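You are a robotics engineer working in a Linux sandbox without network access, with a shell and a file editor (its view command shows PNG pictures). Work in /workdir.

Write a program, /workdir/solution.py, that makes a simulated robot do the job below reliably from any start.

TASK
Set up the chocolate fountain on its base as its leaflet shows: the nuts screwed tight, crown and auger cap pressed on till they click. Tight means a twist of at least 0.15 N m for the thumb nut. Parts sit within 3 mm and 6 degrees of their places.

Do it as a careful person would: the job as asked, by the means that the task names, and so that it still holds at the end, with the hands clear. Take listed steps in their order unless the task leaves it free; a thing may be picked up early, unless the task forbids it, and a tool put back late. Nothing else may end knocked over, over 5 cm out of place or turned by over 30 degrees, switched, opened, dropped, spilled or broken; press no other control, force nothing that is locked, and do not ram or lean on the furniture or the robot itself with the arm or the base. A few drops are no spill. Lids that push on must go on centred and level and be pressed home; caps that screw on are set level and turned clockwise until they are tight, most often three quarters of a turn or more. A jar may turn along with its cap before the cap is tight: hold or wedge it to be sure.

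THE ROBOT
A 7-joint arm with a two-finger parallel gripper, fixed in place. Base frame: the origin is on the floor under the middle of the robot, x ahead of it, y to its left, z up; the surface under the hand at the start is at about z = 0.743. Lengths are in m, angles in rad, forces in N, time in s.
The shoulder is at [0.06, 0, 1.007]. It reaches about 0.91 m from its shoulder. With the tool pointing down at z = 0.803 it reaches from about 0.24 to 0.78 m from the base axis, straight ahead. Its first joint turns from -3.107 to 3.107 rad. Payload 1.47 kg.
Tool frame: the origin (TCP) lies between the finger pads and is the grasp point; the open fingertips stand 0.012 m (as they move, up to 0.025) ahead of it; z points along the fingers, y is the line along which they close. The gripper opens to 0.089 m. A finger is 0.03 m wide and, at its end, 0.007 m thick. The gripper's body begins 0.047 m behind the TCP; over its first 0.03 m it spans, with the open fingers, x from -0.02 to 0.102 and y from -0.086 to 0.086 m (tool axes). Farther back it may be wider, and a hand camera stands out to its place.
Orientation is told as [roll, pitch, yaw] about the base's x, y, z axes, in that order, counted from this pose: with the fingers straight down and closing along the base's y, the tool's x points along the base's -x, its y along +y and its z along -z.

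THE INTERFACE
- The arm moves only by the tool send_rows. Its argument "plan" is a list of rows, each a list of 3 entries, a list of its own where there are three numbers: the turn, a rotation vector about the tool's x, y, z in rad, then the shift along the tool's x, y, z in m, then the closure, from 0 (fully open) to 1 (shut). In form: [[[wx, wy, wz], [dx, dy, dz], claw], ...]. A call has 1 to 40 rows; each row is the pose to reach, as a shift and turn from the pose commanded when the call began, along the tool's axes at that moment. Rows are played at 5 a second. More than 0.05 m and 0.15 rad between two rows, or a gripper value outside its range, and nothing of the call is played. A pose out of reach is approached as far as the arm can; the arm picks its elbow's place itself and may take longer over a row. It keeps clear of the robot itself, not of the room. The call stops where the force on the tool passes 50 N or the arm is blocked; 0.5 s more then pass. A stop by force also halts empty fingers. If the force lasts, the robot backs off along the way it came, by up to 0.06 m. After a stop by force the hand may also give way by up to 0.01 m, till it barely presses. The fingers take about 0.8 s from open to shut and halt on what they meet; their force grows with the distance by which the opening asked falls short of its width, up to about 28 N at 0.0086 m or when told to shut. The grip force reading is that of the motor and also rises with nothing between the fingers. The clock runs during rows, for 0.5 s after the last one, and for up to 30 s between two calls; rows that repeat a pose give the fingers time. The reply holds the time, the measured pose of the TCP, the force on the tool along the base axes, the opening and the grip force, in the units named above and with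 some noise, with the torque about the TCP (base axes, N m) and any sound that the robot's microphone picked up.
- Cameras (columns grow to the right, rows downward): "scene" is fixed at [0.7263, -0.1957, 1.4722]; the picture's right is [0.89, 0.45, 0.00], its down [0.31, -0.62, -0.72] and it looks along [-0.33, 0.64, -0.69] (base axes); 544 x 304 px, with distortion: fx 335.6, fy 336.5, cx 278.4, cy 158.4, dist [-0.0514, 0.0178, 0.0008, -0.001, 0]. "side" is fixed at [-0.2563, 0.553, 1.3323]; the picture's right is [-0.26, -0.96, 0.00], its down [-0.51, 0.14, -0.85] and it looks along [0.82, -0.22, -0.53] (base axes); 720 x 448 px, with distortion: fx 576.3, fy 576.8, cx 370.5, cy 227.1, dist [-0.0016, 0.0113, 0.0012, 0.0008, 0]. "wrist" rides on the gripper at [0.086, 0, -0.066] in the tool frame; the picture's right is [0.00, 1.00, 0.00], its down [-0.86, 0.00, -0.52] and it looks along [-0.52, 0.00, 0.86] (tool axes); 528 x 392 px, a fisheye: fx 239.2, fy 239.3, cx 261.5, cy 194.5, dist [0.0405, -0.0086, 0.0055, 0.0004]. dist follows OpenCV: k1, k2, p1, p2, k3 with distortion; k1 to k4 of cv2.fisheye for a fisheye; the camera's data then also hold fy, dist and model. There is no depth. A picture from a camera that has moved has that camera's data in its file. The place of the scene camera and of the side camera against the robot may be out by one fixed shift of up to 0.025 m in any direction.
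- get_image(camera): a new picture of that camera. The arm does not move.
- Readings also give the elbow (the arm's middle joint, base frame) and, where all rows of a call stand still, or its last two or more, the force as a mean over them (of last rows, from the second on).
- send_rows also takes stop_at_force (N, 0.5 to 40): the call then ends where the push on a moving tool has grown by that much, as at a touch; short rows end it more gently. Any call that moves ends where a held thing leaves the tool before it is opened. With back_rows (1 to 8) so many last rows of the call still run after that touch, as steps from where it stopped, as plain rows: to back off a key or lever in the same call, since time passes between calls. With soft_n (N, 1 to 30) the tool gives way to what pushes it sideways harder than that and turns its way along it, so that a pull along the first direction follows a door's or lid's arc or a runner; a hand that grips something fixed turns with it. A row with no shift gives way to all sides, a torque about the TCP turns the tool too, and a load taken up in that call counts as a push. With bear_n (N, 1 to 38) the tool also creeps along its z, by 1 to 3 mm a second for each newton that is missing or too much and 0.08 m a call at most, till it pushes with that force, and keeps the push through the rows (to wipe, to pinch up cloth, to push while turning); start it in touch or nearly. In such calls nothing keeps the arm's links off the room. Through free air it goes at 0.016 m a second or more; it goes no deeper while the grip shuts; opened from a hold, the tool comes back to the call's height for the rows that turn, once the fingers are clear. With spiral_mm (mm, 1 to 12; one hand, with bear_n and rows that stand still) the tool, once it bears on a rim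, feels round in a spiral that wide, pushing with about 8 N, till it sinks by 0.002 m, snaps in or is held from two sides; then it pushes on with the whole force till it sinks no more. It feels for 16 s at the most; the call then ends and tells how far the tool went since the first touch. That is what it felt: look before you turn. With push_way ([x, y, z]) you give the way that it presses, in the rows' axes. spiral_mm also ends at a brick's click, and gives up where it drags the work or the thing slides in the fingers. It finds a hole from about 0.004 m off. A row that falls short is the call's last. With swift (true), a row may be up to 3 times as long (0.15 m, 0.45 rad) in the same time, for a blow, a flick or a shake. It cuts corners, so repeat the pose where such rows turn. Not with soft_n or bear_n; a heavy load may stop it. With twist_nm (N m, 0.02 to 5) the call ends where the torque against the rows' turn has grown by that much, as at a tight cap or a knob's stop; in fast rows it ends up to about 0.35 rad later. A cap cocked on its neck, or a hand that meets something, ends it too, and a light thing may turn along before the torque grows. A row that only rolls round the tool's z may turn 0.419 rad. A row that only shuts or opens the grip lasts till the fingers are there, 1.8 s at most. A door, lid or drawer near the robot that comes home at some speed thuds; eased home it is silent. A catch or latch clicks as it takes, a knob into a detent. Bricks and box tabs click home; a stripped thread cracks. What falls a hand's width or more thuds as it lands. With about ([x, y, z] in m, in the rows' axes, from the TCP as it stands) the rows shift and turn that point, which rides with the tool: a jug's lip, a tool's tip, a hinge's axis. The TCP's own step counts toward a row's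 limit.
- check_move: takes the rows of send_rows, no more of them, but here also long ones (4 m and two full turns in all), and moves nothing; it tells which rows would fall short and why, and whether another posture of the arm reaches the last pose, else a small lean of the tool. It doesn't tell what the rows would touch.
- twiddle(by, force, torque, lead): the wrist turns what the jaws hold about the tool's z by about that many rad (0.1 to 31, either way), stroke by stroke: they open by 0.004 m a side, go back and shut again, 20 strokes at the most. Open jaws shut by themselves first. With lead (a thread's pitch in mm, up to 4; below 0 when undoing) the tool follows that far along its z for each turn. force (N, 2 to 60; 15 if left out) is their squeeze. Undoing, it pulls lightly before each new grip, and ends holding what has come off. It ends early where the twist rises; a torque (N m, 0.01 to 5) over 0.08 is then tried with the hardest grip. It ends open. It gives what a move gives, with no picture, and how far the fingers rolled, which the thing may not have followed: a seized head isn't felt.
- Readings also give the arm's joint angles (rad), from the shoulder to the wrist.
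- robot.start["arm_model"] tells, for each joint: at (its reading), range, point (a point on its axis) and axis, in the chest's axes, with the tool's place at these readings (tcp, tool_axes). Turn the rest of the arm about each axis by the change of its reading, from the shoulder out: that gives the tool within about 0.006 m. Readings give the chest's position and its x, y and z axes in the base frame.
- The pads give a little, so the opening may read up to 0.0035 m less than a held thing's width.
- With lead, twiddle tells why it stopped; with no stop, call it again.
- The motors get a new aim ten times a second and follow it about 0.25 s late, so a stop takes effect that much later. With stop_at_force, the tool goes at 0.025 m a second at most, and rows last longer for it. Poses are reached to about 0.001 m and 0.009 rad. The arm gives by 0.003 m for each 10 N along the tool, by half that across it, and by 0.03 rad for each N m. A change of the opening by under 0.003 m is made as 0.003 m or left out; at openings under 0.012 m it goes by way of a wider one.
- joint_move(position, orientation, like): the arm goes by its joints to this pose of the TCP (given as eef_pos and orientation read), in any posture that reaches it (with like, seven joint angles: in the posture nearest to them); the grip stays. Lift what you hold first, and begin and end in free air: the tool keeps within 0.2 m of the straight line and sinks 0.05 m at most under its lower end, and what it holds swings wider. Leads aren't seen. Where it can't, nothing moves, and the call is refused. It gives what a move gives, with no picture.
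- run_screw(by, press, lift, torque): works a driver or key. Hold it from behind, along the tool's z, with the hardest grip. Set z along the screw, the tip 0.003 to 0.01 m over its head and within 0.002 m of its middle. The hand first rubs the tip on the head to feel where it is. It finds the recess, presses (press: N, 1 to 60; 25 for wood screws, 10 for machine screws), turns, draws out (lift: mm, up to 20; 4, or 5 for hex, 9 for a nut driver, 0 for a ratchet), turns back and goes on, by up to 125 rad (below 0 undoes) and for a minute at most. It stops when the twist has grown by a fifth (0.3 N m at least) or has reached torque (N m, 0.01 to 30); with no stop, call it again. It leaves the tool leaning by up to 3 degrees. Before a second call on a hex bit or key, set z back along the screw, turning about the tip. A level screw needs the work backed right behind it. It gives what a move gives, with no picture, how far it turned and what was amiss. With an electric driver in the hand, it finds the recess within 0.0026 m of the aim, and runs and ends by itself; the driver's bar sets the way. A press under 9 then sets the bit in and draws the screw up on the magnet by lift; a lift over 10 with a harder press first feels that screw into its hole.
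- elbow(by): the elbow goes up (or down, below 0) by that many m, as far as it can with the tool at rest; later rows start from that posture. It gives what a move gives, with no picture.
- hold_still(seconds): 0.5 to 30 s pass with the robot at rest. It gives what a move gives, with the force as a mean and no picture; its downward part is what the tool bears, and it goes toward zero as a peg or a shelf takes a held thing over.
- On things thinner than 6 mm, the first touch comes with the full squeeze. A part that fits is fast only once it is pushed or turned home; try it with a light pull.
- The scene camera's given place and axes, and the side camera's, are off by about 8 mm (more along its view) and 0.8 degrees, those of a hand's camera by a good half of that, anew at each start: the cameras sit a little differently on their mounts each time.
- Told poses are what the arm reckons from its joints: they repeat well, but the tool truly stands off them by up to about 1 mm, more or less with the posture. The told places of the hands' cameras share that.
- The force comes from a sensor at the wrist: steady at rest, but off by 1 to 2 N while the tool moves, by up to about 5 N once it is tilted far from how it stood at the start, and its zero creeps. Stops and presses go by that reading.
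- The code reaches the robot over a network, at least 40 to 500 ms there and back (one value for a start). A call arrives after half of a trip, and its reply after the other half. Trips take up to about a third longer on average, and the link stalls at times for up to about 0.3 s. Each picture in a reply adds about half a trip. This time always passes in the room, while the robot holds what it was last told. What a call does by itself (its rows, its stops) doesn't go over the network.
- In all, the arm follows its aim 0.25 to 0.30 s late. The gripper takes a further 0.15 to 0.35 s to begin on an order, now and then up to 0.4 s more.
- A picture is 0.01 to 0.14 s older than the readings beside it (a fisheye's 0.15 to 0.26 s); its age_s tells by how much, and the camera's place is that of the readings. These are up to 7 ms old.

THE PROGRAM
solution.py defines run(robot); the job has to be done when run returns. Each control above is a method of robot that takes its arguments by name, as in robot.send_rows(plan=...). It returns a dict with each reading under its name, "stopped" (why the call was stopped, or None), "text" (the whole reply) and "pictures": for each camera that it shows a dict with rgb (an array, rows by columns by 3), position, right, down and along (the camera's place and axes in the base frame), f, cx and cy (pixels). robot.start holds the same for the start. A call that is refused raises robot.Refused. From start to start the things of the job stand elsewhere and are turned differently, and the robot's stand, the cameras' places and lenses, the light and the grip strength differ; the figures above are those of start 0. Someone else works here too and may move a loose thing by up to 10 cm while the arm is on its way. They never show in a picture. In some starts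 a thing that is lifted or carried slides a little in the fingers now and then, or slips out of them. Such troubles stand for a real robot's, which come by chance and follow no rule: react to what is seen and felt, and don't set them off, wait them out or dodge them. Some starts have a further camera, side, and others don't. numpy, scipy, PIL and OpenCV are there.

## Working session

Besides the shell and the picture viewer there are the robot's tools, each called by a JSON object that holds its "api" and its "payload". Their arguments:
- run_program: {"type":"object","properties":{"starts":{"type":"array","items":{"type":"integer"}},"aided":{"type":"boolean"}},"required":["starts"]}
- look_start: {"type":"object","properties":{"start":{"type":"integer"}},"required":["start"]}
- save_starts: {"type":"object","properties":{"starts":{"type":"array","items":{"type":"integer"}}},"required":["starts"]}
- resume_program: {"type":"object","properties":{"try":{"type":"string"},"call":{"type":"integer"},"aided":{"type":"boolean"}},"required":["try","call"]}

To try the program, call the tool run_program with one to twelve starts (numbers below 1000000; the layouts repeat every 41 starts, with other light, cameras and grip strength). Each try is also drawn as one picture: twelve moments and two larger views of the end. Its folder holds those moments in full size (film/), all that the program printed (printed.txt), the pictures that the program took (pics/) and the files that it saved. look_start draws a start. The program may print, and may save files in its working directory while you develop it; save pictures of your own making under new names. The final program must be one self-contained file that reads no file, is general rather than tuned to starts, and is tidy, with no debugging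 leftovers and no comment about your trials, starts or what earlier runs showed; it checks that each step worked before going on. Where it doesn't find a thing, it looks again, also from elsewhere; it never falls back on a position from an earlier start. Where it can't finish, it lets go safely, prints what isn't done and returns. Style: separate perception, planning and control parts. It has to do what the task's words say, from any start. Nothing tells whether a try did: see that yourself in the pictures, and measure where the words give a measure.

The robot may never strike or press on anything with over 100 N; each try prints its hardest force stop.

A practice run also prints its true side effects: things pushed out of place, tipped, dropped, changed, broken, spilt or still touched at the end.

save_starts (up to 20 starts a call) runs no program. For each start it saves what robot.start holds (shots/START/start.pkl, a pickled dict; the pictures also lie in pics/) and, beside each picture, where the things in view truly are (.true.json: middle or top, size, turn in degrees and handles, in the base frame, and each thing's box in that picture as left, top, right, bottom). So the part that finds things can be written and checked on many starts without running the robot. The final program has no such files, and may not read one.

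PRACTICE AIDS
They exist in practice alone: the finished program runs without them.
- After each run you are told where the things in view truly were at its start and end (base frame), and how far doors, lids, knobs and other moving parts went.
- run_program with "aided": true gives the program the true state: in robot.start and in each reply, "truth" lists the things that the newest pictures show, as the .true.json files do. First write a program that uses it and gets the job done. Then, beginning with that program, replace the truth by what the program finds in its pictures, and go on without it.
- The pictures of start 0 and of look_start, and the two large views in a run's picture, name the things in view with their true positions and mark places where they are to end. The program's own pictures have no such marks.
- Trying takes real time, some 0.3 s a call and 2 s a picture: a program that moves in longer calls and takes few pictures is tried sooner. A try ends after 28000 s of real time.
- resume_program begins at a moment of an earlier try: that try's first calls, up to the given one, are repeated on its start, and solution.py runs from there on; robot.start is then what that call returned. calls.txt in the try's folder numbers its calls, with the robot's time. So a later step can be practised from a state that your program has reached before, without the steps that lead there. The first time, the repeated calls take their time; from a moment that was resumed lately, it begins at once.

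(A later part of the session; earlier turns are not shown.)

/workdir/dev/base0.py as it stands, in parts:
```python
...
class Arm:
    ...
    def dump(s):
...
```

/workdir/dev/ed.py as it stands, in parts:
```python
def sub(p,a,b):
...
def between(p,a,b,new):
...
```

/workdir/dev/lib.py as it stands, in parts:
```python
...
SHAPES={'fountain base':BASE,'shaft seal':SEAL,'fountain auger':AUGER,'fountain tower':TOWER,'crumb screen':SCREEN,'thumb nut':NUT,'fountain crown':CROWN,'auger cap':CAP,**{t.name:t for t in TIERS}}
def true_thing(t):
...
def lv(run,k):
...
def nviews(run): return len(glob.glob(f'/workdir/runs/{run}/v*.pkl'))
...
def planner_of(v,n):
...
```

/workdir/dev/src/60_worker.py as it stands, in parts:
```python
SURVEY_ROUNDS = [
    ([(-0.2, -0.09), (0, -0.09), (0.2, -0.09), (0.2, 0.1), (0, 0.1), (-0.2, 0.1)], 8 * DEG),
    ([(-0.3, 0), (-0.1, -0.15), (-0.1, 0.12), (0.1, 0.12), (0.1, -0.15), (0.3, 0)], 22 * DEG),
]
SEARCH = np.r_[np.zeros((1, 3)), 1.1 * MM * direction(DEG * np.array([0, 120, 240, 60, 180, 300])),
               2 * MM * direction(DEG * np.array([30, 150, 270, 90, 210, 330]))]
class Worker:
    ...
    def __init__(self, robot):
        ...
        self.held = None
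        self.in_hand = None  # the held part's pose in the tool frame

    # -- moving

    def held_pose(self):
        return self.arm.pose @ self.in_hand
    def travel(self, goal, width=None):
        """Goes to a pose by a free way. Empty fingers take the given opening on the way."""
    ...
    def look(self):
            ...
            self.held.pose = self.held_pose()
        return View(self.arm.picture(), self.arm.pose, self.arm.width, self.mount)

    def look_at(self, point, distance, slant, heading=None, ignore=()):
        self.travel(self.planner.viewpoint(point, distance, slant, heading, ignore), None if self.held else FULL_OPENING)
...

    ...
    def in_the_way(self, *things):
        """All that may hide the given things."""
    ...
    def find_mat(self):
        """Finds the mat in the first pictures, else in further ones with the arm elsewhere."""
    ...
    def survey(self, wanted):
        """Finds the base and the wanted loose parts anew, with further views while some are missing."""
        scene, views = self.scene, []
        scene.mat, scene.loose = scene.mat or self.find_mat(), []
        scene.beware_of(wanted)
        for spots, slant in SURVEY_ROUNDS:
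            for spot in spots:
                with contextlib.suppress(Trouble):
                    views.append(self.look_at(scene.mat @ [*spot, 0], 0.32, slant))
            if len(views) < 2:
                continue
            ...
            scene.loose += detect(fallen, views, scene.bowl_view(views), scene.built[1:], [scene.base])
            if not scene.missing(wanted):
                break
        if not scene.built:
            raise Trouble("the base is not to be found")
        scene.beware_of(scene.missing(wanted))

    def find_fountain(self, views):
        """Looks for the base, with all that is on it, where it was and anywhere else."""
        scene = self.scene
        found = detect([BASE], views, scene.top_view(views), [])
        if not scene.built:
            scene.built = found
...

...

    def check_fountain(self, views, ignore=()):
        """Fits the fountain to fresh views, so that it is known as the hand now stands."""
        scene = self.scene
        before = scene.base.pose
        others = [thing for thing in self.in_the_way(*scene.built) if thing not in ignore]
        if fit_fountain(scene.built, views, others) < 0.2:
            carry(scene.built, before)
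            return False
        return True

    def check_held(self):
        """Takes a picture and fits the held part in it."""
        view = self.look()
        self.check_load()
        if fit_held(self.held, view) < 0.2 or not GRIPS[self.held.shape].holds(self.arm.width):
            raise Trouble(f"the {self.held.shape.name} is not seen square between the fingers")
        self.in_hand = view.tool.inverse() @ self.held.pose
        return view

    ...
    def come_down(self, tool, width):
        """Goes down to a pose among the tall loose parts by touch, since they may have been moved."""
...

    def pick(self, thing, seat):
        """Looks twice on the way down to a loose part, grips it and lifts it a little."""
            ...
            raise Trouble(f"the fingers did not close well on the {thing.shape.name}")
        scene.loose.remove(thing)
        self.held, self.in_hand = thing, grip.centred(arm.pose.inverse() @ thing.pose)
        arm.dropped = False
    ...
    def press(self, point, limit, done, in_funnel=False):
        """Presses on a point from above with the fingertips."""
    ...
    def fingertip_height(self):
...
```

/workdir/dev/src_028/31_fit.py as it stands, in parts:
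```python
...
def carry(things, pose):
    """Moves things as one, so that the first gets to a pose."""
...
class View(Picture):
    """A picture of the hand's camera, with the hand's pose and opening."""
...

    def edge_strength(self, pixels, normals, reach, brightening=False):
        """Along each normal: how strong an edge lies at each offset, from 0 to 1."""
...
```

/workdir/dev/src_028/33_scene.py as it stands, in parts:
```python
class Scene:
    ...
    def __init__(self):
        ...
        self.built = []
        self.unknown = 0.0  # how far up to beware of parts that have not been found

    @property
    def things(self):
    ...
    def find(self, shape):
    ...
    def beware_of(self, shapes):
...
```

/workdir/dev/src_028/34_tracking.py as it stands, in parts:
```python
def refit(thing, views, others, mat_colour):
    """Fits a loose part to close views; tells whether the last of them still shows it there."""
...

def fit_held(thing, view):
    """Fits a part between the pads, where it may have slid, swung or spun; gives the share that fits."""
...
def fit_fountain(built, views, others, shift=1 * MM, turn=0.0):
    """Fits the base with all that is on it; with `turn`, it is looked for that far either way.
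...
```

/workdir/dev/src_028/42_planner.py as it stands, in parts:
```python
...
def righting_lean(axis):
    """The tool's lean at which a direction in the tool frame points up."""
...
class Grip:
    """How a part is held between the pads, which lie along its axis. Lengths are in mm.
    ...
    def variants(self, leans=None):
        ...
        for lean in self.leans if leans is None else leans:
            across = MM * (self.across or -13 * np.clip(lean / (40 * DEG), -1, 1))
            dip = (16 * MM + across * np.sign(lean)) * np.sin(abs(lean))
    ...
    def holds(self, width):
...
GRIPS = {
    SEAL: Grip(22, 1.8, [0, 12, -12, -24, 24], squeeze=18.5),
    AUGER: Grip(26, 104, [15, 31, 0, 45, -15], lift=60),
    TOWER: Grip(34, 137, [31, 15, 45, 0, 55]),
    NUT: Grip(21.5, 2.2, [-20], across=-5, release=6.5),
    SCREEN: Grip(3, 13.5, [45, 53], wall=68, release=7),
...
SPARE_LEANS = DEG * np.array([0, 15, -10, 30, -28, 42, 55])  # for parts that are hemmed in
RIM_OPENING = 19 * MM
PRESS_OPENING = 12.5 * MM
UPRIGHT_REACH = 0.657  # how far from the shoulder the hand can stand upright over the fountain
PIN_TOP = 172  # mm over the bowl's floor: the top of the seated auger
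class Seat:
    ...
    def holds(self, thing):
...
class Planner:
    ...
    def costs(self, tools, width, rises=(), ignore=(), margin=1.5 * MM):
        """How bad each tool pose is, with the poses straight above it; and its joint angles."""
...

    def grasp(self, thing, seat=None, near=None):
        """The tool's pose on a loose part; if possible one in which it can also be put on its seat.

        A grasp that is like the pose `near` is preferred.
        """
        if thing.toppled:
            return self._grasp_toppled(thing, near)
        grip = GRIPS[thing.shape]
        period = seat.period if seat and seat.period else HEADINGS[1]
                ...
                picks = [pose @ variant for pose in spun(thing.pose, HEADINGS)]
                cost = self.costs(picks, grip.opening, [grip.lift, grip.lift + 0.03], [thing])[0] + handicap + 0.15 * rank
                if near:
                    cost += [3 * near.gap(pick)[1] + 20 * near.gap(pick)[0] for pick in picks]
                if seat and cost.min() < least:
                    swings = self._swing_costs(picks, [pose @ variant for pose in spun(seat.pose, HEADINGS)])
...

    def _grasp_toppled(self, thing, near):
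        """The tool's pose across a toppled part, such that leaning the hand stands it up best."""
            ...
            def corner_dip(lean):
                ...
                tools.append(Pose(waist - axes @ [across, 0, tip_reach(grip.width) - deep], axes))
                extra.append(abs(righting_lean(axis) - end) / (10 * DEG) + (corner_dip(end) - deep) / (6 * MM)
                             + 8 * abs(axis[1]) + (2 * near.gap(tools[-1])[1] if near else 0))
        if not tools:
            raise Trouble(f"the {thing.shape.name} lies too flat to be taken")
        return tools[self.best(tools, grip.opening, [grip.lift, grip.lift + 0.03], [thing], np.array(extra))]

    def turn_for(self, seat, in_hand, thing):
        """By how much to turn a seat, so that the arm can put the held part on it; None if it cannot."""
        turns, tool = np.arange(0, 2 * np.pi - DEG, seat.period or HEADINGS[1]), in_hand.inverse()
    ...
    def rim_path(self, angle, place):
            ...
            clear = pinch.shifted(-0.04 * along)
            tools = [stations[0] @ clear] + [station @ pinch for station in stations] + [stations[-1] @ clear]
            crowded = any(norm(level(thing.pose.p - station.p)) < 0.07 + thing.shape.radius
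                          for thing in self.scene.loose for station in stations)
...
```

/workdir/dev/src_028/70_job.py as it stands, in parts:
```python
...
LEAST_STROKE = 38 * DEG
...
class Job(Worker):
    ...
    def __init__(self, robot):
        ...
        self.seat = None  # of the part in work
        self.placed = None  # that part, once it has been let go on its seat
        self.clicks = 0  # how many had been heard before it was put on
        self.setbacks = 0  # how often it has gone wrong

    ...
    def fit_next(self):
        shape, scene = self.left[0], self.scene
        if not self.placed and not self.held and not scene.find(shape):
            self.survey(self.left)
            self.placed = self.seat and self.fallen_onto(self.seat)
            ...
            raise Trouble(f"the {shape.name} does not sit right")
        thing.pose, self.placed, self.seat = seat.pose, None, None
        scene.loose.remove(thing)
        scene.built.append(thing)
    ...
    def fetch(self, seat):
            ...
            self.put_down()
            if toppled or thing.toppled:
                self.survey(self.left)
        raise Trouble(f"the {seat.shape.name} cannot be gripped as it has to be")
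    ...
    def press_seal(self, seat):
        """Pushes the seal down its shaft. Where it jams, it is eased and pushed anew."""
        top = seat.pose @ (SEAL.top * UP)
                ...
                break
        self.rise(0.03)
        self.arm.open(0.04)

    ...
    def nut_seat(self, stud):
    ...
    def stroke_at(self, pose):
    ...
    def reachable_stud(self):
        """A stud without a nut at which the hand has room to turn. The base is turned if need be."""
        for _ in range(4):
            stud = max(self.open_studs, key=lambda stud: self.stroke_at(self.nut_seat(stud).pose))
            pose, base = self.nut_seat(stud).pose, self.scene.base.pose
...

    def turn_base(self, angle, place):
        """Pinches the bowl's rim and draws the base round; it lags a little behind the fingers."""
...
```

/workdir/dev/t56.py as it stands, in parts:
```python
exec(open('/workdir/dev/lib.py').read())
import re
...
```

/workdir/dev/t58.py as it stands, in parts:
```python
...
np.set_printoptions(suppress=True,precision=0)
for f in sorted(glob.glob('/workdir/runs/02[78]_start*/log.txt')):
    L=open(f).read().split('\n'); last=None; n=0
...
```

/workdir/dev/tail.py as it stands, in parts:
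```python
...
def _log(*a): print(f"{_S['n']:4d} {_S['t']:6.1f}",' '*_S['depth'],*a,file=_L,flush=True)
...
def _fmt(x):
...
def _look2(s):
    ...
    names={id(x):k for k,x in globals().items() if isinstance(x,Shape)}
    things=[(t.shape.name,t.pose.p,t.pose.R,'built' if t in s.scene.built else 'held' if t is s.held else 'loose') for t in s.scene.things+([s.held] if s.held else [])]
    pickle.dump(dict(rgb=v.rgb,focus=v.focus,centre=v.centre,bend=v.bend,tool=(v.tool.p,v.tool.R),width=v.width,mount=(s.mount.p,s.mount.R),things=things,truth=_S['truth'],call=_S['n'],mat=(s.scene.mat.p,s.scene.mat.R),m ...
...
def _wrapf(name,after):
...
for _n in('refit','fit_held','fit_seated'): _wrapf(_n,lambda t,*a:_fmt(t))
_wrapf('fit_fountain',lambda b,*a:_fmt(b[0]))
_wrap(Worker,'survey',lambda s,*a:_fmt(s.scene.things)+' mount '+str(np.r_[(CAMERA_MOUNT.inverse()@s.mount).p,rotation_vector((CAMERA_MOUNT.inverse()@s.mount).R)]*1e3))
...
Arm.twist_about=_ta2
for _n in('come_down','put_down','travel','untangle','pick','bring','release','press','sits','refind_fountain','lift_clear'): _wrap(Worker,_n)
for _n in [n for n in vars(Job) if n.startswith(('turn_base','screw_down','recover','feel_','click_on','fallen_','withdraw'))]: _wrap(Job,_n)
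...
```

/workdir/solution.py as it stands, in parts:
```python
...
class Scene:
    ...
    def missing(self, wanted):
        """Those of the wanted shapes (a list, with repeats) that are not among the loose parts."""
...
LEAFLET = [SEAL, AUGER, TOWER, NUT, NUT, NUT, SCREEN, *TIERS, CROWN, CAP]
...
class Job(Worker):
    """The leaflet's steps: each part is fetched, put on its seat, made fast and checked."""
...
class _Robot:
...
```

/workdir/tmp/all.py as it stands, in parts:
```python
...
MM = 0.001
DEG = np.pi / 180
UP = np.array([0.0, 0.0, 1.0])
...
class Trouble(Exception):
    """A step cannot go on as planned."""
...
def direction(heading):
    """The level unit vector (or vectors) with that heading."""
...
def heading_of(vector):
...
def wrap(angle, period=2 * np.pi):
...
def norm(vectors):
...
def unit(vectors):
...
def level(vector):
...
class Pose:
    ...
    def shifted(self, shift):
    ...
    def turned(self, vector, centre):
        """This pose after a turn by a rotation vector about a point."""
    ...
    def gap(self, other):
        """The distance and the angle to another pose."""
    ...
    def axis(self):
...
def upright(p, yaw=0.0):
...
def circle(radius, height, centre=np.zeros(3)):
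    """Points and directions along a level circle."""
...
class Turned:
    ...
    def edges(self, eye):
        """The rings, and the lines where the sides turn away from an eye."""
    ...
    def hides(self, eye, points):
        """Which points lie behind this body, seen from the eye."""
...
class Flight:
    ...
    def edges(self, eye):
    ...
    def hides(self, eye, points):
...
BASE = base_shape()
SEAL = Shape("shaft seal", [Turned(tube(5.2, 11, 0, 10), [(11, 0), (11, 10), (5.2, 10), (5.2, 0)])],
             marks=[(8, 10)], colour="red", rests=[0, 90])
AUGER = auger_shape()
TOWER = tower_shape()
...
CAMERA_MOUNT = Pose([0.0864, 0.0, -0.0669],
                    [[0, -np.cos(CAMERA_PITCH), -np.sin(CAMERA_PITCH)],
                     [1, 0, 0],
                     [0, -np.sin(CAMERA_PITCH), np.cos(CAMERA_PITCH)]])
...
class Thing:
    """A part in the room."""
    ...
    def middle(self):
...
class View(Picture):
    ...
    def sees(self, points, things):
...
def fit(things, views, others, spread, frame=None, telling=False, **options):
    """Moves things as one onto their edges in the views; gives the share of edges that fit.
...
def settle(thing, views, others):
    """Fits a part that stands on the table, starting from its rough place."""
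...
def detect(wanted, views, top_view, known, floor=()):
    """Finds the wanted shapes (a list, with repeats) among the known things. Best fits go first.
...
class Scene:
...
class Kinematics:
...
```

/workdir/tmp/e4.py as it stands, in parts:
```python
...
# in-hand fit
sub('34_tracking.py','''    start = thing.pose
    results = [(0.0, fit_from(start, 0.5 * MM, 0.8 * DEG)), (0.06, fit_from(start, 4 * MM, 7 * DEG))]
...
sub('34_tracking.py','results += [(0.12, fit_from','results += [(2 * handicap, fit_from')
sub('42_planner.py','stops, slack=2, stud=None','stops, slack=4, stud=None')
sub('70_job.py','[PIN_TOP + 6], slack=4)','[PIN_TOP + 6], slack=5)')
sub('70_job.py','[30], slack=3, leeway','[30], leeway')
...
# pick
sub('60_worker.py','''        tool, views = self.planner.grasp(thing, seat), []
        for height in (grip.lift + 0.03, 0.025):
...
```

```bash
cd /workdir; cat dev/ed.py; cat > dev/t59.py <<'E'
exec(open('/workdir/dev/lib.py').read())
rows=[]
t0=time.time()
for run in sorted(os.path.basename(d) for d in glob.glob('/workdir/runs/02[78]_start*')):
    for k in range(min(nviews(run),45)):
        v=lv(run,k)
        for t in v.loose:
            if t.shape not in(AUGER,TOWER) or norm(level(t.pose.p-v.built[0].pose.p))<0.02: continue
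            others=[o for o in v.things if o is not t]
            P=t.edges(v.camera.p)[0]; own=~t.hides(v.camera.p,P); seen=v.sees(P,[t]+others)
            frac=seen.sum()/own.sum()
            if frac<0.3: continue
            tr=[true_thing(x) for x in v.truth if SHAPES.get(x['name']) is t.shape]
            err=norm(level(tr[0].pose.p-t.pose.p))*1e3 if tr else -1
            s=fit([Thing(t.shape,t.pose)],[v],others,[1.5*MM,1.5*MM,0.7*MM,0,0,0],rounds=2,tries=200)
            # the same with a false place
            s2=fit([Thing(t.shape,t.pose.shifted(0.03*direction(k*2.4)))],[v],others,[1.5*MM,1.5*MM,0.7*MM,0,0,0],rounds=2,tries=200)
            rows.append((run,k,t.shape.name,frac,norm(t.middle-v.camera.p),err,s,s2))
pickle.dump(rows,open('/workdir/tmp/t59.pkl','wb')); print(len(rows),time.time()-t0)
for name in('auger','tower'):
  for lo,hi in((0.3,0.6),(0.6,1.1)):
    R=np.array([r[3:] for r in rows if r[2]==name and lo<=r[3]<hi and r[5]<6])
    print(name,lo,len(R),'true',np.percentile(R[:,3],[0,1,3,10,50]),'false',np.percentile(R[:,4],[50,75,90,97,100]))
for r in rows:
    if r[5]>=6 or r[6]<0.2 and r[3]>0.6: print(r[0],r[1],r[2],np.round(r[3:],2))
E
python3 dev/t59.py | head -60
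```

```text
def sub(p,a,b):
    p='/workdir/dev/src/'+p; s=open(p).read(); assert s.count(a)==1,(p,a,s.count(a)); open(p,'w').write(s.replace(a,b))
def between(p,a,b,new):
    p='/workdir/dev/src/'+p; s=open(p).read(); i=s.index(a); j=s.index(b,i) if b else len(s); open(p,'w').write(s[:i]+new+s[j:])
354 29.625804662704468
auger 0.3 43 true [0.39 0.39 0.4  0.41 0.47] false [0.11 0.13 0.16 0.21 0.22]
auger 0.6 92 true [0.28 0.38 0.39 0.43 0.51] false [0.11 0.14 0.18 0.19 0.32]
tower 0.3 57 true [0.42 0.44 0.46 0.51 0.58] false [0.09 0.12 0.21 0.35 0.41]
tower 0.6 160 true [0.37 0.41 0.43 0.47 0.59] false [0.09 0.15 0.32 0.41 0.5 ]
027_start16 17 tower [ 1.    0.21 60.65  0.03  0.03]
027_start28 6 tower [ 0.6   0.1  56.37  0.    0.01]
```

```bash
cd /workdir; python3 - <<'E'
exec(open('dev/ed.py').read())
# --- visibility helpers and the watch on tall parts
sub('31_fit.py','''    def edge_strength(self''','''    def shows(self, thing, others):
        """Whether enough of a part is in sight to judge it by."""
        points = thing.edges(self.camera.p)[0]
        return self.sees(points[~thing.hides(self.camera.p, points)], others).mean() > 0.3

    def edge_strength(self''')
sub('34_tracking.py','''def fit_held(thing, view):''','''def is_gone(thing, view, others):
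    """Whether a view shows the place of a part, but not the part."""
    spread = [1.5 * MM, 1.5 * MM, 0.7 * MM, 0, 0, 0]
    return view.shows(thing, others) and fit([Thing(thing.shape, thing.pose)], [view], others, spread, tries=200) < 0.2


def fit_held(thing, view):''')
sub('60_worker.py','''        return View(self.arm.picture(), self.arm.pose, self.arm.width, self.mount)
''','''        view = View(self.arm.picture(), self.arm.pose, self.arm.width, self.mount)
        self.watch_tall_parts(view)
        return view

    def watch_tall_parts(self, view):
        """Forgets a tall loose part that has been moved, and from then on bewares of it everywhere."""
        scene = self.scene
        for thing in [thing for thing in scene.loose if thing.shape.top > 0.1 and thing is not self.placed]:
            if is_gone(thing, view, self.in_the_way(thing)):
                scene.loose.remove(thing)
                scene.unknown = max(scene.unknown, thing.shape.top + 0.02)
''')
sub('60_worker.py','''        self.in_hand = None  # the held part's pose in the tool frame
''','''        self.in_hand = None  # the held part's pose in the tool frame
        self.placed = None  # the part in work, once it has been let go on its seat
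        self.grasps = []  # those tried since the last part was fitted
        self.sightings = 0  # how many views the fountain's turn rests on
''')
sub('70_job.py','''        self.placed = None  # that part, once it has been let go on its seat
        self.clicks = 0  # how many had been heard before it was put on
''','''        self.clicks = 0  # how many had been heard before that part was put on
''')
sub('70_job.py','''        thing.pose, self.placed, self.seat = seat.pose, None, None
''','''        thing.pose, self.placed, self.seat, self.grasps = seat.pose, None, None, []
''')
between('60_worker.py','''    def pick(self, thing, seat):''','''        scene.loose.remove(thing)
        self.held''','''    def approach(self, thing, seat):
        """Looks twice on the way down to a loose part; gives the tool's pose on it."""
        scene, grip = self.scene, GRIPS[thing.shape]
        tool, views, known = self.planner.grasp(thing, seat, unlike=self.grasps), [], len(scene.loose)
        self.grasps.append(tool)
        self.come_down(tool.shifted((grip.lift + 0.03) * UP), grip.opening)
        for height in (grip.lift + 0.03, 0.025):
            self.travel(tool.shifted(height * UP), grip.opening)
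            view = self.look()
            if len(scene.loose) < known:
                raise Trouble("a tall part is no longer where it was")
            if view.shows(thing, scene.others(thing)):
                views.append(view)
                if not refit(thing, views, scene.others(thing), scene.mat_colour):
                    raise Trouble(f"the {thing.shape.name} is no longer where it was")
                tool = self.planner.grasp(thing, seat, near=tool)
        self.travel(tool.shifted(0.025 * UP))
        return tool

    def close_on(self, grip):
        """Shuts the fingers and tells whether they hold. On a soft part they take time to settle."""
        arm, unloaded = self.arm, self.arm.force
        arm.dropped = False
        if not arm.open(grip.squeeze) and not arm.dropped:
            return False
        if grip.squeeze:
            arm.rest(3.0)
        return norm(arm.force - unloaded) < 12 and grip.holds(arm.width)

    def pick(self, thing, seat):
        """Grips a loose part and lifts it a little."""
        arm, scene, grip = self.arm, self.scene, GRIPS[thing.shape]
        tool = self.approach(thing, seat)
        if arm.advance(tool.p - arm.pose.p, step=5 * MM) and arm.pose.p[2] > tool.p[2] + 2 * MM:
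            raise Trouble(f"the fingers met something on their way to the {thing.shape.name}")
        if not self.close_on(grip):
            arm.open(grip.opening)
            raise Trouble(f"the fingers did not close well on the {thing.shape.name}")
''')
# --- averaged turn of the fountain
sub('60_worker.py','''        scene = self.scene
        found = detect([BASE], views, scene.top_view(views), [])
''','''        scene, self.sightings = self.scene, 3
        found = detect([BASE], views, scene.top_view(views), [])
''')
between('60_worker.py','''    def check_fountain(self''','''    def check_held(self''','''    def check_fountain(self, views, ignore=()):
        """Fits the fountain to fresh views, so that it is known as the hand now stands.

        One view shows its turn only roughly, so that is taken as a mean.
        """
        scene = self.scene
        before = scene.base.pose
        others = [thing for thing in self.in_the_way(*scene.built) if thing not in ignore]
        if fit_fountain(scene.built, views, others) < 0.2:
            carry(scene.built, before)
            return False
        self.sightings = min(self.sightings + 1, 6)
        turn = wrap(scene.base.pose.yaw - before.yaw) / self.sightings
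        carry(scene.built, upright(scene.base.pose.p, before.yaw + turn))
        fit(scene.built, views, others, [1 * MM, 1 * MM, 0.3 * MM, 0, 0, 0], rounds=2, tries=200)
        return True

''')
# --- grasps: deeper on leaning grips, in sight, unlike failed ones
sub('42_planner.py','''-13 * np.clip(lean / (40 * DEG), -1, 1))''','''-18 * np.clip(lean / (52 * DEG), -1, 1))''')
for a in ('55.5','51','46.5','42'):
    sub('42_planner.py',f'Grip({a}, 18.5,',f'Grip({a}, 17.5,')
sub('42_planner.py','''    def grasp(self, thing, seat=None, near=None):
        """The tool's pose on a loose part; if possible one in which it can also be put on its seat.

        A grasp that is like the pose `near` is preferred.
        """
        if thing.toppled:
            return self._grasp_toppled(thing, near)
''','''    def _picking_costs(self, thing, tools, near, unlike):
        """How bad each tool pose on a loose part is, also for the camera's sight on the way down."""
        grip = GRIPS[thing.shape]
        cost = self.costs(tools, grip.opening, [grip.lift, grip.lift + 0.03], [thing])[0]
        eyes = np.array([tool @ CAMERA_MOUNT.p for tool in tools])
        spots = thing.pose @ circle(*thing.shape.marks[0])[0]
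        close = [other for other in self.scene.others(thing) if norm(level(other.pose.p - thing.pose.p)) < 0.2]
        for spot, rise in itertools.product(spots[::len(spots) // 3 + 1], (0.025, grip.lift + 0.03)):
            cost += 1.5 * np.any([other.hides(spot, eyes + rise * UP) for other in close], 0)
        if near:
            cost += [3 * near.gap(tool)[1] + 20 * near.gap(tool)[0] for tool in tools]
        for tried in unlike:
            cost += [2 * np.exp(-norm(np.divide(tried.gap(tool), (0.03, 25 * DEG))) ** 2) for tool in tools]
        return cost

    def grasp(self, thing, seat=None, near=None, unlike=()):
        """The tool's pose on a loose part; if possible one in which it can also be put on its seat.

        A grasp is preferred that is like the pose `near`, and not like those in `unlike`.
        """
        if thing.toppled:
            return self._grasp_toppled(thing, near, unlike)
''')
sub('42_planner.py','''                cost = self.costs(picks, grip.opening, [grip.lift, grip.lift + 0.03], [thing])[0] + handicap + 0.15 * rank
                if near:
                    cost += [3 * near.gap(pick)[1] + 20 * near.gap(pick)[0] for pick in picks]
''','''                cost = self._picking_costs(thing, picks, near, unlike) + handicap + 0.15 * rank
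''')
sub('42_planner.py','def _grasp_toppled(self, thing, near):','def _grasp_toppled(self, thing, near, unlike):')
between('42_planner.py','''                extra.append(abs(righting_lean(axis) - end)''','''    def turn_for''','''                extra.append(abs(righting_lean(axis) - end) / (10 * DEG) + (corner_dip(end) - deep) / (6 * MM)
                             + 8 * abs(axis[1]))
        cost = self._picking_costs(thing, tools, near, unlike) + extra if tools else [np.inf]
        if not np.isfinite(np.min(cost)):
            raise Trouble(f"the hand cannot get at the toppled {thing.shape.name}")
        return tools[np.argmin(cost)]

''')
# --- sliding the base
sub('42_planner.py','''            tools = [stations[0] @ clear] + [station @ pinch for station in stations] + [stations[-1] @ clear]
''','''            stretch = ARM_STRETCH * unit(stations[-1].p - stations[0].p) * (abs(angle) < 15 * DEG)
            tools = [stations[0] @ clear] + [station @ pinch for station in stations[:-1]]
            tools += [stations[-1].shifted(stretch) @ pinch, stations[-1] @ clear]
''')
sub('42_planner.py','''RIM_OPENING = 19 * MM
''','''RIM_OPENING = 19 * MM
ARM_STRETCH = 10 * MM  # how far the arm gives before the base starts to slide
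''')
between('70_job.py','''        for _ in range(4):
            stud = max(''','''    def turn_base(self''','''        for attempt in range(4):
            stud = max(self.open_studs, key=lambda stud: self.stroke_at(self.nut_seat(stud).pose))
            pose, base = self.nut_seat(stud).pose, self.scene.base.pose
            if self.stroke_at(pose) >= LEAST_STROKE:
                return stud
            self.home = self.home or base
            place = self.home.p - 0.025 * direction(self.arm.kinematics.outward(base.p))
            trusts = (0.3, 1) if attempt else (1,)  # how much of the slide toward the robot is counted on
            for trust, angle in itertools.product(trusts, sorted(np.arange(-100, 101, 10) * DEG, key=abs)):
                moved = pose.turned(angle * UP, base.p).shifted(trust * (place - base.p))
                if self.stroke_at(moved) > 1.4 * LEAST_STROKE:
                    self.turn_base(angle, place)
                    break
        raise Trouble("a stud is out of reach")

''')
# --- seal press from slightly different places
between('70_job.py','''        """Pushes the seal down its shaft.''','''        self.rise(0.03)
        self.arm.open(0.04)''','''        """Pushes the seal down its shaft. Where it jams, it is eased and pushed anew a little elsewhere."""
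        top = seat.pose @ (SEAL.top * UP)
        for k, limit in enumerate((22, 25, 28)):
            point = top + 13 * MM * UP + SEARCH[(3 * self.setbacks + k) % 7]
            if self.press(point, limit + self.setbacks, lambda: self.fingertip_height() < top[2] + 0.2 * MM):
                break
''')
E
sed -i "s/'come_down','put_down'/'come_down','close_on','put_down'/" dev/tail.py
python3 - <<'E'
s=open('/workdir/dev/tail.py').read()
s=s.replace("_wrapf('fit_fountain'","_ig=is_gone\ndef is_gone(t,*a):\n    r=_ig(t,*a)\n    if r: _log('= GONE',_fmt(t))\n    return r\n_wrapf('fit_fountain'",1)
s=s.replace("    things=[(t.shape.name","    things=[(t.shape.name",1)
open('/workdir/dev/tail.py','w').write(s)
E
cat dev/t19.py | head -50; dev/build.sh; python3 -c "import solution"
```

```text
# offline: is there a plan for every part in every known layout?
exec(open('/workdir/dev/lib.py').read())
for n in map(int,sys.argv[1:]):
    s=pickle.load(open(f'/workdir/shots/{n}/start.pkl','rb')); K=Kinematics(s); T=start_truth(n)
    U=[]
    for t in T:
        if not any(norm(t.pose.p-u.pose.p)<0.005 for u in U): U.append(t)
    mat=find_mat([Picture(p) for p in s['pictures'].values()])
    if mat.R[:,1]@(mat.p-K.shoulder)<0: mat=mat@upright([0,0,0],np.pi)
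    sc=Scene(); sc.mat=mat; sc.unknown=0; sc.built=[t for t in U if t.shape is BASE]; sc.loose=[t for t in U if t.shape is not BASE]; P=Planner(K,sc); b=sc.base
    seats=[Seat(b,SEAL,0,[30]),Seat(b,AUGER,10,[30],leeway=42*DEG),Seat(b,TOWER,0,[180,25],period=120*DEG)]+[Seat(b,NUT,4,[23],stud=a) for a in STUD_HEADINGS[[1,2,0]]]+[Seat(b,SCREEN,0,[186,30])]+[Seat(b,t,TIER_HEIGHTS[k],[180]) for k,t in enumerate(TIERS)]+[Seat(b,CROWN,149,[178]),Seat(b,CAP,157,[178])]
    out=[]; t0=time.time()
    for seat in seats:
        th=(sc.find(seat.shape) or [None])[0]; nm=seat.shape.name[:5]
        if th is None: out.append(nm+' ?'); sc.built.append(Thing(seat.shape,seat.pose)); continue
        try:
            tool=P.grasp(th,None if seat.shape is NUT else seat); o=f'{nm} {np.arccos(min(1,-tool.R[2,2]))/DEG:.0f}'
            if seat.shape is NUT:
                f,l=P.stroke(seat.pose); o+=f' s{(f-l)/DEG:.0f}'
                if f-l<LEAST_STROKE:
                    home=b.pose; place=home.p-0.025*direction(K.outward(home.p))
                    for it in range(4):
                        for angle in sorted(np.arange(-100,101,10)*DEG,key=abs):
                            f,l=P.stroke(seat.pose.turned(angle*UP,b.pose.p).shifted(place-b.pose.p))
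                            if f-l>1.4*LEAST_STROKE: break
                        arc,end=P.rim_path(angle+3.5*DEG*np.sign(angle),place); o+=f' turn{angle/DEG:.0f}/{wrap(end.yaw-b.pose.yaw)/DEG:.0f} miss{norm(end.p-place)*1e3:.0f} az{wrap(heading_of(arc[0].p-b.pose.p)-K.outward(b.pose.p))/DEG:.0f}'
                        carry(sc.built,end); f,l=P.stroke(seat.pose); o+=f' s{(f-l)/DEG:.0f}'
                        if f-l>LEAST_STROKE: break
                    outward=level(home.p-K.shoulder); nearer=np.clip(norm(outward)-UPRIGHT_REACH,0,0.028)
                    for it in range(4):
                        angle=wrap(home.yaw-b.pose.yaw); too_far=norm(level(b.pose.p-K.shoulder))>max(norm(outward)-nearer,UPRIGHT_REACH)+0.01
                        if abs(angle)<15*DEG and norm(home.p-b.pose.p)<max(0.03,nearer+0.012) and not too_far: break
                        arc,end=P.rim_path(angle,home.p-nearer*unit(outward)); o+=f' back{angle/DEG:.0f}/{wrap(end.yaw-b.pose.yaw)/DEG:.0f} off{norm(end.p-home.p)*1e3:.0f} r{norm(level(end.p-K.shoulder))*1e3:.0f}'; carry(sc.built,end)
            else: P.turn_for(seat,tool.inverse()@th.pose,th)
            if seat.shape in (SEAL,CROWN,CAP): o+=f' p{np.arccos(-P.fingertips_over(seat.pose.p+{SEAL:.023,CROWN:.017,CAP:.03}[seat.shape]*UP,seat.shape is CROWN).R[2,2].clip(-1,1))/DEG:.1f}'
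            out.append(o)
        except Trouble as e: out.append(f'{nm} FAIL({e})')
        sc.loose.remove(th); th.pose=seat.pose; sc.built.append(th)
    print(n,f'{time.time()-t0:.0f}s',' | '.join(o for o in out if 'turn' in o or ' p' in o or 'FAIL' in o or '?' in o),flush=True)
2479 solution.py
```

```bash
cd /workdir; python3 - <<'E'
exec(open('dev/ed.py').read())
between('60_worker.py','''    def watch_tall_parts(self''','''    def look_at(self''','''    def watch_tall_parts(self, view):
        """Notices if a tall loose part has been moved. Until the next survey it may stand anywhere."""
        scene = self.scene
        for thing in scene.loose:
            tall = thing.shape.top > 0.1 and norm(level(thing.pose.p - scene.base.pose.p)) > 0.02
            if tall and not scene.stale and is_gone(thing, view, self.in_the_way(thing)):
                scene.beware_of([AUGER, TOWER])
                scene.stale = True

''')
sub('60_worker.py','''        self.placed = None  # the part in work, once it has been let go on its seat
''','')
sub('70_job.py','''        self.clicks = 0  # how many had been heard before that part was put on
''','''        self.placed = None  # that part, once it has been let go on its seat
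        self.clicks = 0  # how many had been heard before it was put on
''')
sub('33_scene.py','''        self.unknown = 0.0  # how far up to beware of parts that have not been found
''','''        self.unknown = 0.0  # how far up to beware of parts that have not been found
        self.stale = False  # whether a loose part is known to have been moved
''')
sub('60_worker.py','''        scene.mat, scene.loose = scene.mat or self.find_mat(), []
''','''        scene.mat, scene.loose, scene.stale = scene.mat or self.find_mat(), [], False
''')
sub('60_worker.py','''        tool, views, known = self.planner.grasp(thing, seat, unlike=self.grasps), [], len(scene.loose)
''','''        tool, views = self.planner.grasp(thing, seat, unlike=self.grasps), []
''')
sub('60_worker.py','''            if len(scene.loose) < known:
''','''            if scene.stale:
''')
sub('70_job.py','''        if not self.placed and not self.held and not scene.find(shape):
''','''        if not self.placed and not self.held and (scene.stale or not scene.find(shape)):
''')
sub('70_job.py','''            if toppled or thing.toppled:
''','''            if toppled or thing.toppled or self.scene.stale:
''')
E
dev/build.sh; time python3 dev/t19.py 22 23 28 10 2>&1 | cut -c1-260 | head; python3 - <<'E'
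exec(open('/workdir/dev/lib.py').read())
for run,k,n in (('028_start23',6,23),('028_start22',6,22)):
    v=lv(run,k); K,sc,P=planner_of(v,n); seal=sc.find(SEAL)[0]; tried=[]
    for i in range(3):
        t=time.time(); tool=P.grasp(seal,Seat(sc.base,SEAL,0,[30]),unlike=tried); tried.append(tool)
        eye=[tool@CAMERA_MOUNT.p+r*UP for r in(0.025,0.07)]
        print(run,'h%.0f'%((heading_of(tool.R[:,1])+np.pi/2)/DEG),'lean %.0f'%(180-tool.tilt/DEG),[bool(sc.base.hides(e,seal.middle[None])[0]) for e in eye],'%.1fs'%(time.time()-t))
    print([lv(run,j).shows(lv(run,j).loose[[t.shape for t in lv(run,j).loose].index(SEAL)],[t for t in lv(run,j).things if t.shape is not SEAL]) for j in ((6,7) if n==23 else (6,))])
E
```

```text
2481 solution.py
22 6s shaft 0 p0.0 | thumb 20 s20 turn0/0 miss15 az143 s36 turn0/0 miss4 az-118 s48 | crown 25 p0.0 | auger 25 p0.0
23 6s shaft 0 p0.0 | thumb 20 s0 turn70/55 miss3 az96 s44 back-55/-55 off3 r659 | crown 25 p0.0 | auger 25 p1.5
28 5s shaft 0 p0.0 | crown 25 p0.0 | auger 25 p0.0
10 7s shaft 0 p0.0 | thumb 20 s0 turn70/55 miss29 az-155 s24 turn10/14 miss8 az131 s56 back-69/-51 off33 r651 back-17/-17 off23 r661 | crown 25 p0.0 | auger 25 p5.0
028_start23 h60 lean 4 [False, False] 0.5s
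028_start23 h250 lean 4 [False, False] 0.5s
028_start23 h190 lean 9 [False, False] 0.5s
[np.True_, np.False_]
028_start22 h160 lean 7 [False, False] 0.3s
028_start22 h160 lean 7 [False, False] 0.3s
028_start22 h160 lean 7 [False, False] 0.3s
[np.False_]
real	0m25.531s
user	0m36.280s
sys	0m0.871s
```

```bash
cd /workdir; python3 - <<'E'
exec(open('dev/ed.py').read())
sub('60_worker.py','''        for spots, slant in SURVEY_ROUNDS:
            for spot in spots:
                with contextlib.suppress(Trouble):
                    views.append(self.look_at(scene.mat @ [*spot, 0], 0.32, slant))
''','''        aside = 0.04 * direction(2.4 * self.vain_surveys) * bool(self.vain_surveys)
        for spots, slant in SURVEY_ROUNDS:
            for spot in spots:
                with contextlib.suppress(Trouble):
                    views.append(self.look_at(scene.mat @ [*spot, 0] + aside, 0.32, slant))
''')
sub('60_worker.py','''            if not scene.missing(wanted):
                break
        if not scene.built:
''','''            if not scene.missing(wanted):
                break
        self.vain_surveys += bool(scene.missing(wanted))
        if not scene.built:
''')
sub('60_worker.py','''        self.sightings = 0  #''','''        self.vain_surveys = 0  # those that left a part unfound; each next one looks from elsewhere
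        self.sightings = 0  #''')
E
cat dev/build.sh; cat > dev/tail_survey.py <<'E'
def run(robot):
    robot=_Robot(robot); job=Job(robot)
    try: job.survey(LEAFLET)
    except Trouble as e: print('TROUBLE',e)
    print('views',len(_S['views']),'missing',[s.name for s in job.scene.missing(LEAFLET)])
E
dev/build.sh; cat dev/tail_survey.py >> solution.py
```

```text
#!/bin/bash
# build.sh [final]
cd /workdir; cat dev/src/*.py > solution.py; [ "$1" = final ] || cat dev/tail.py >> solution.py; python3 -m py_compile solution.py && wc -l solution.py
2484 solution.py
```

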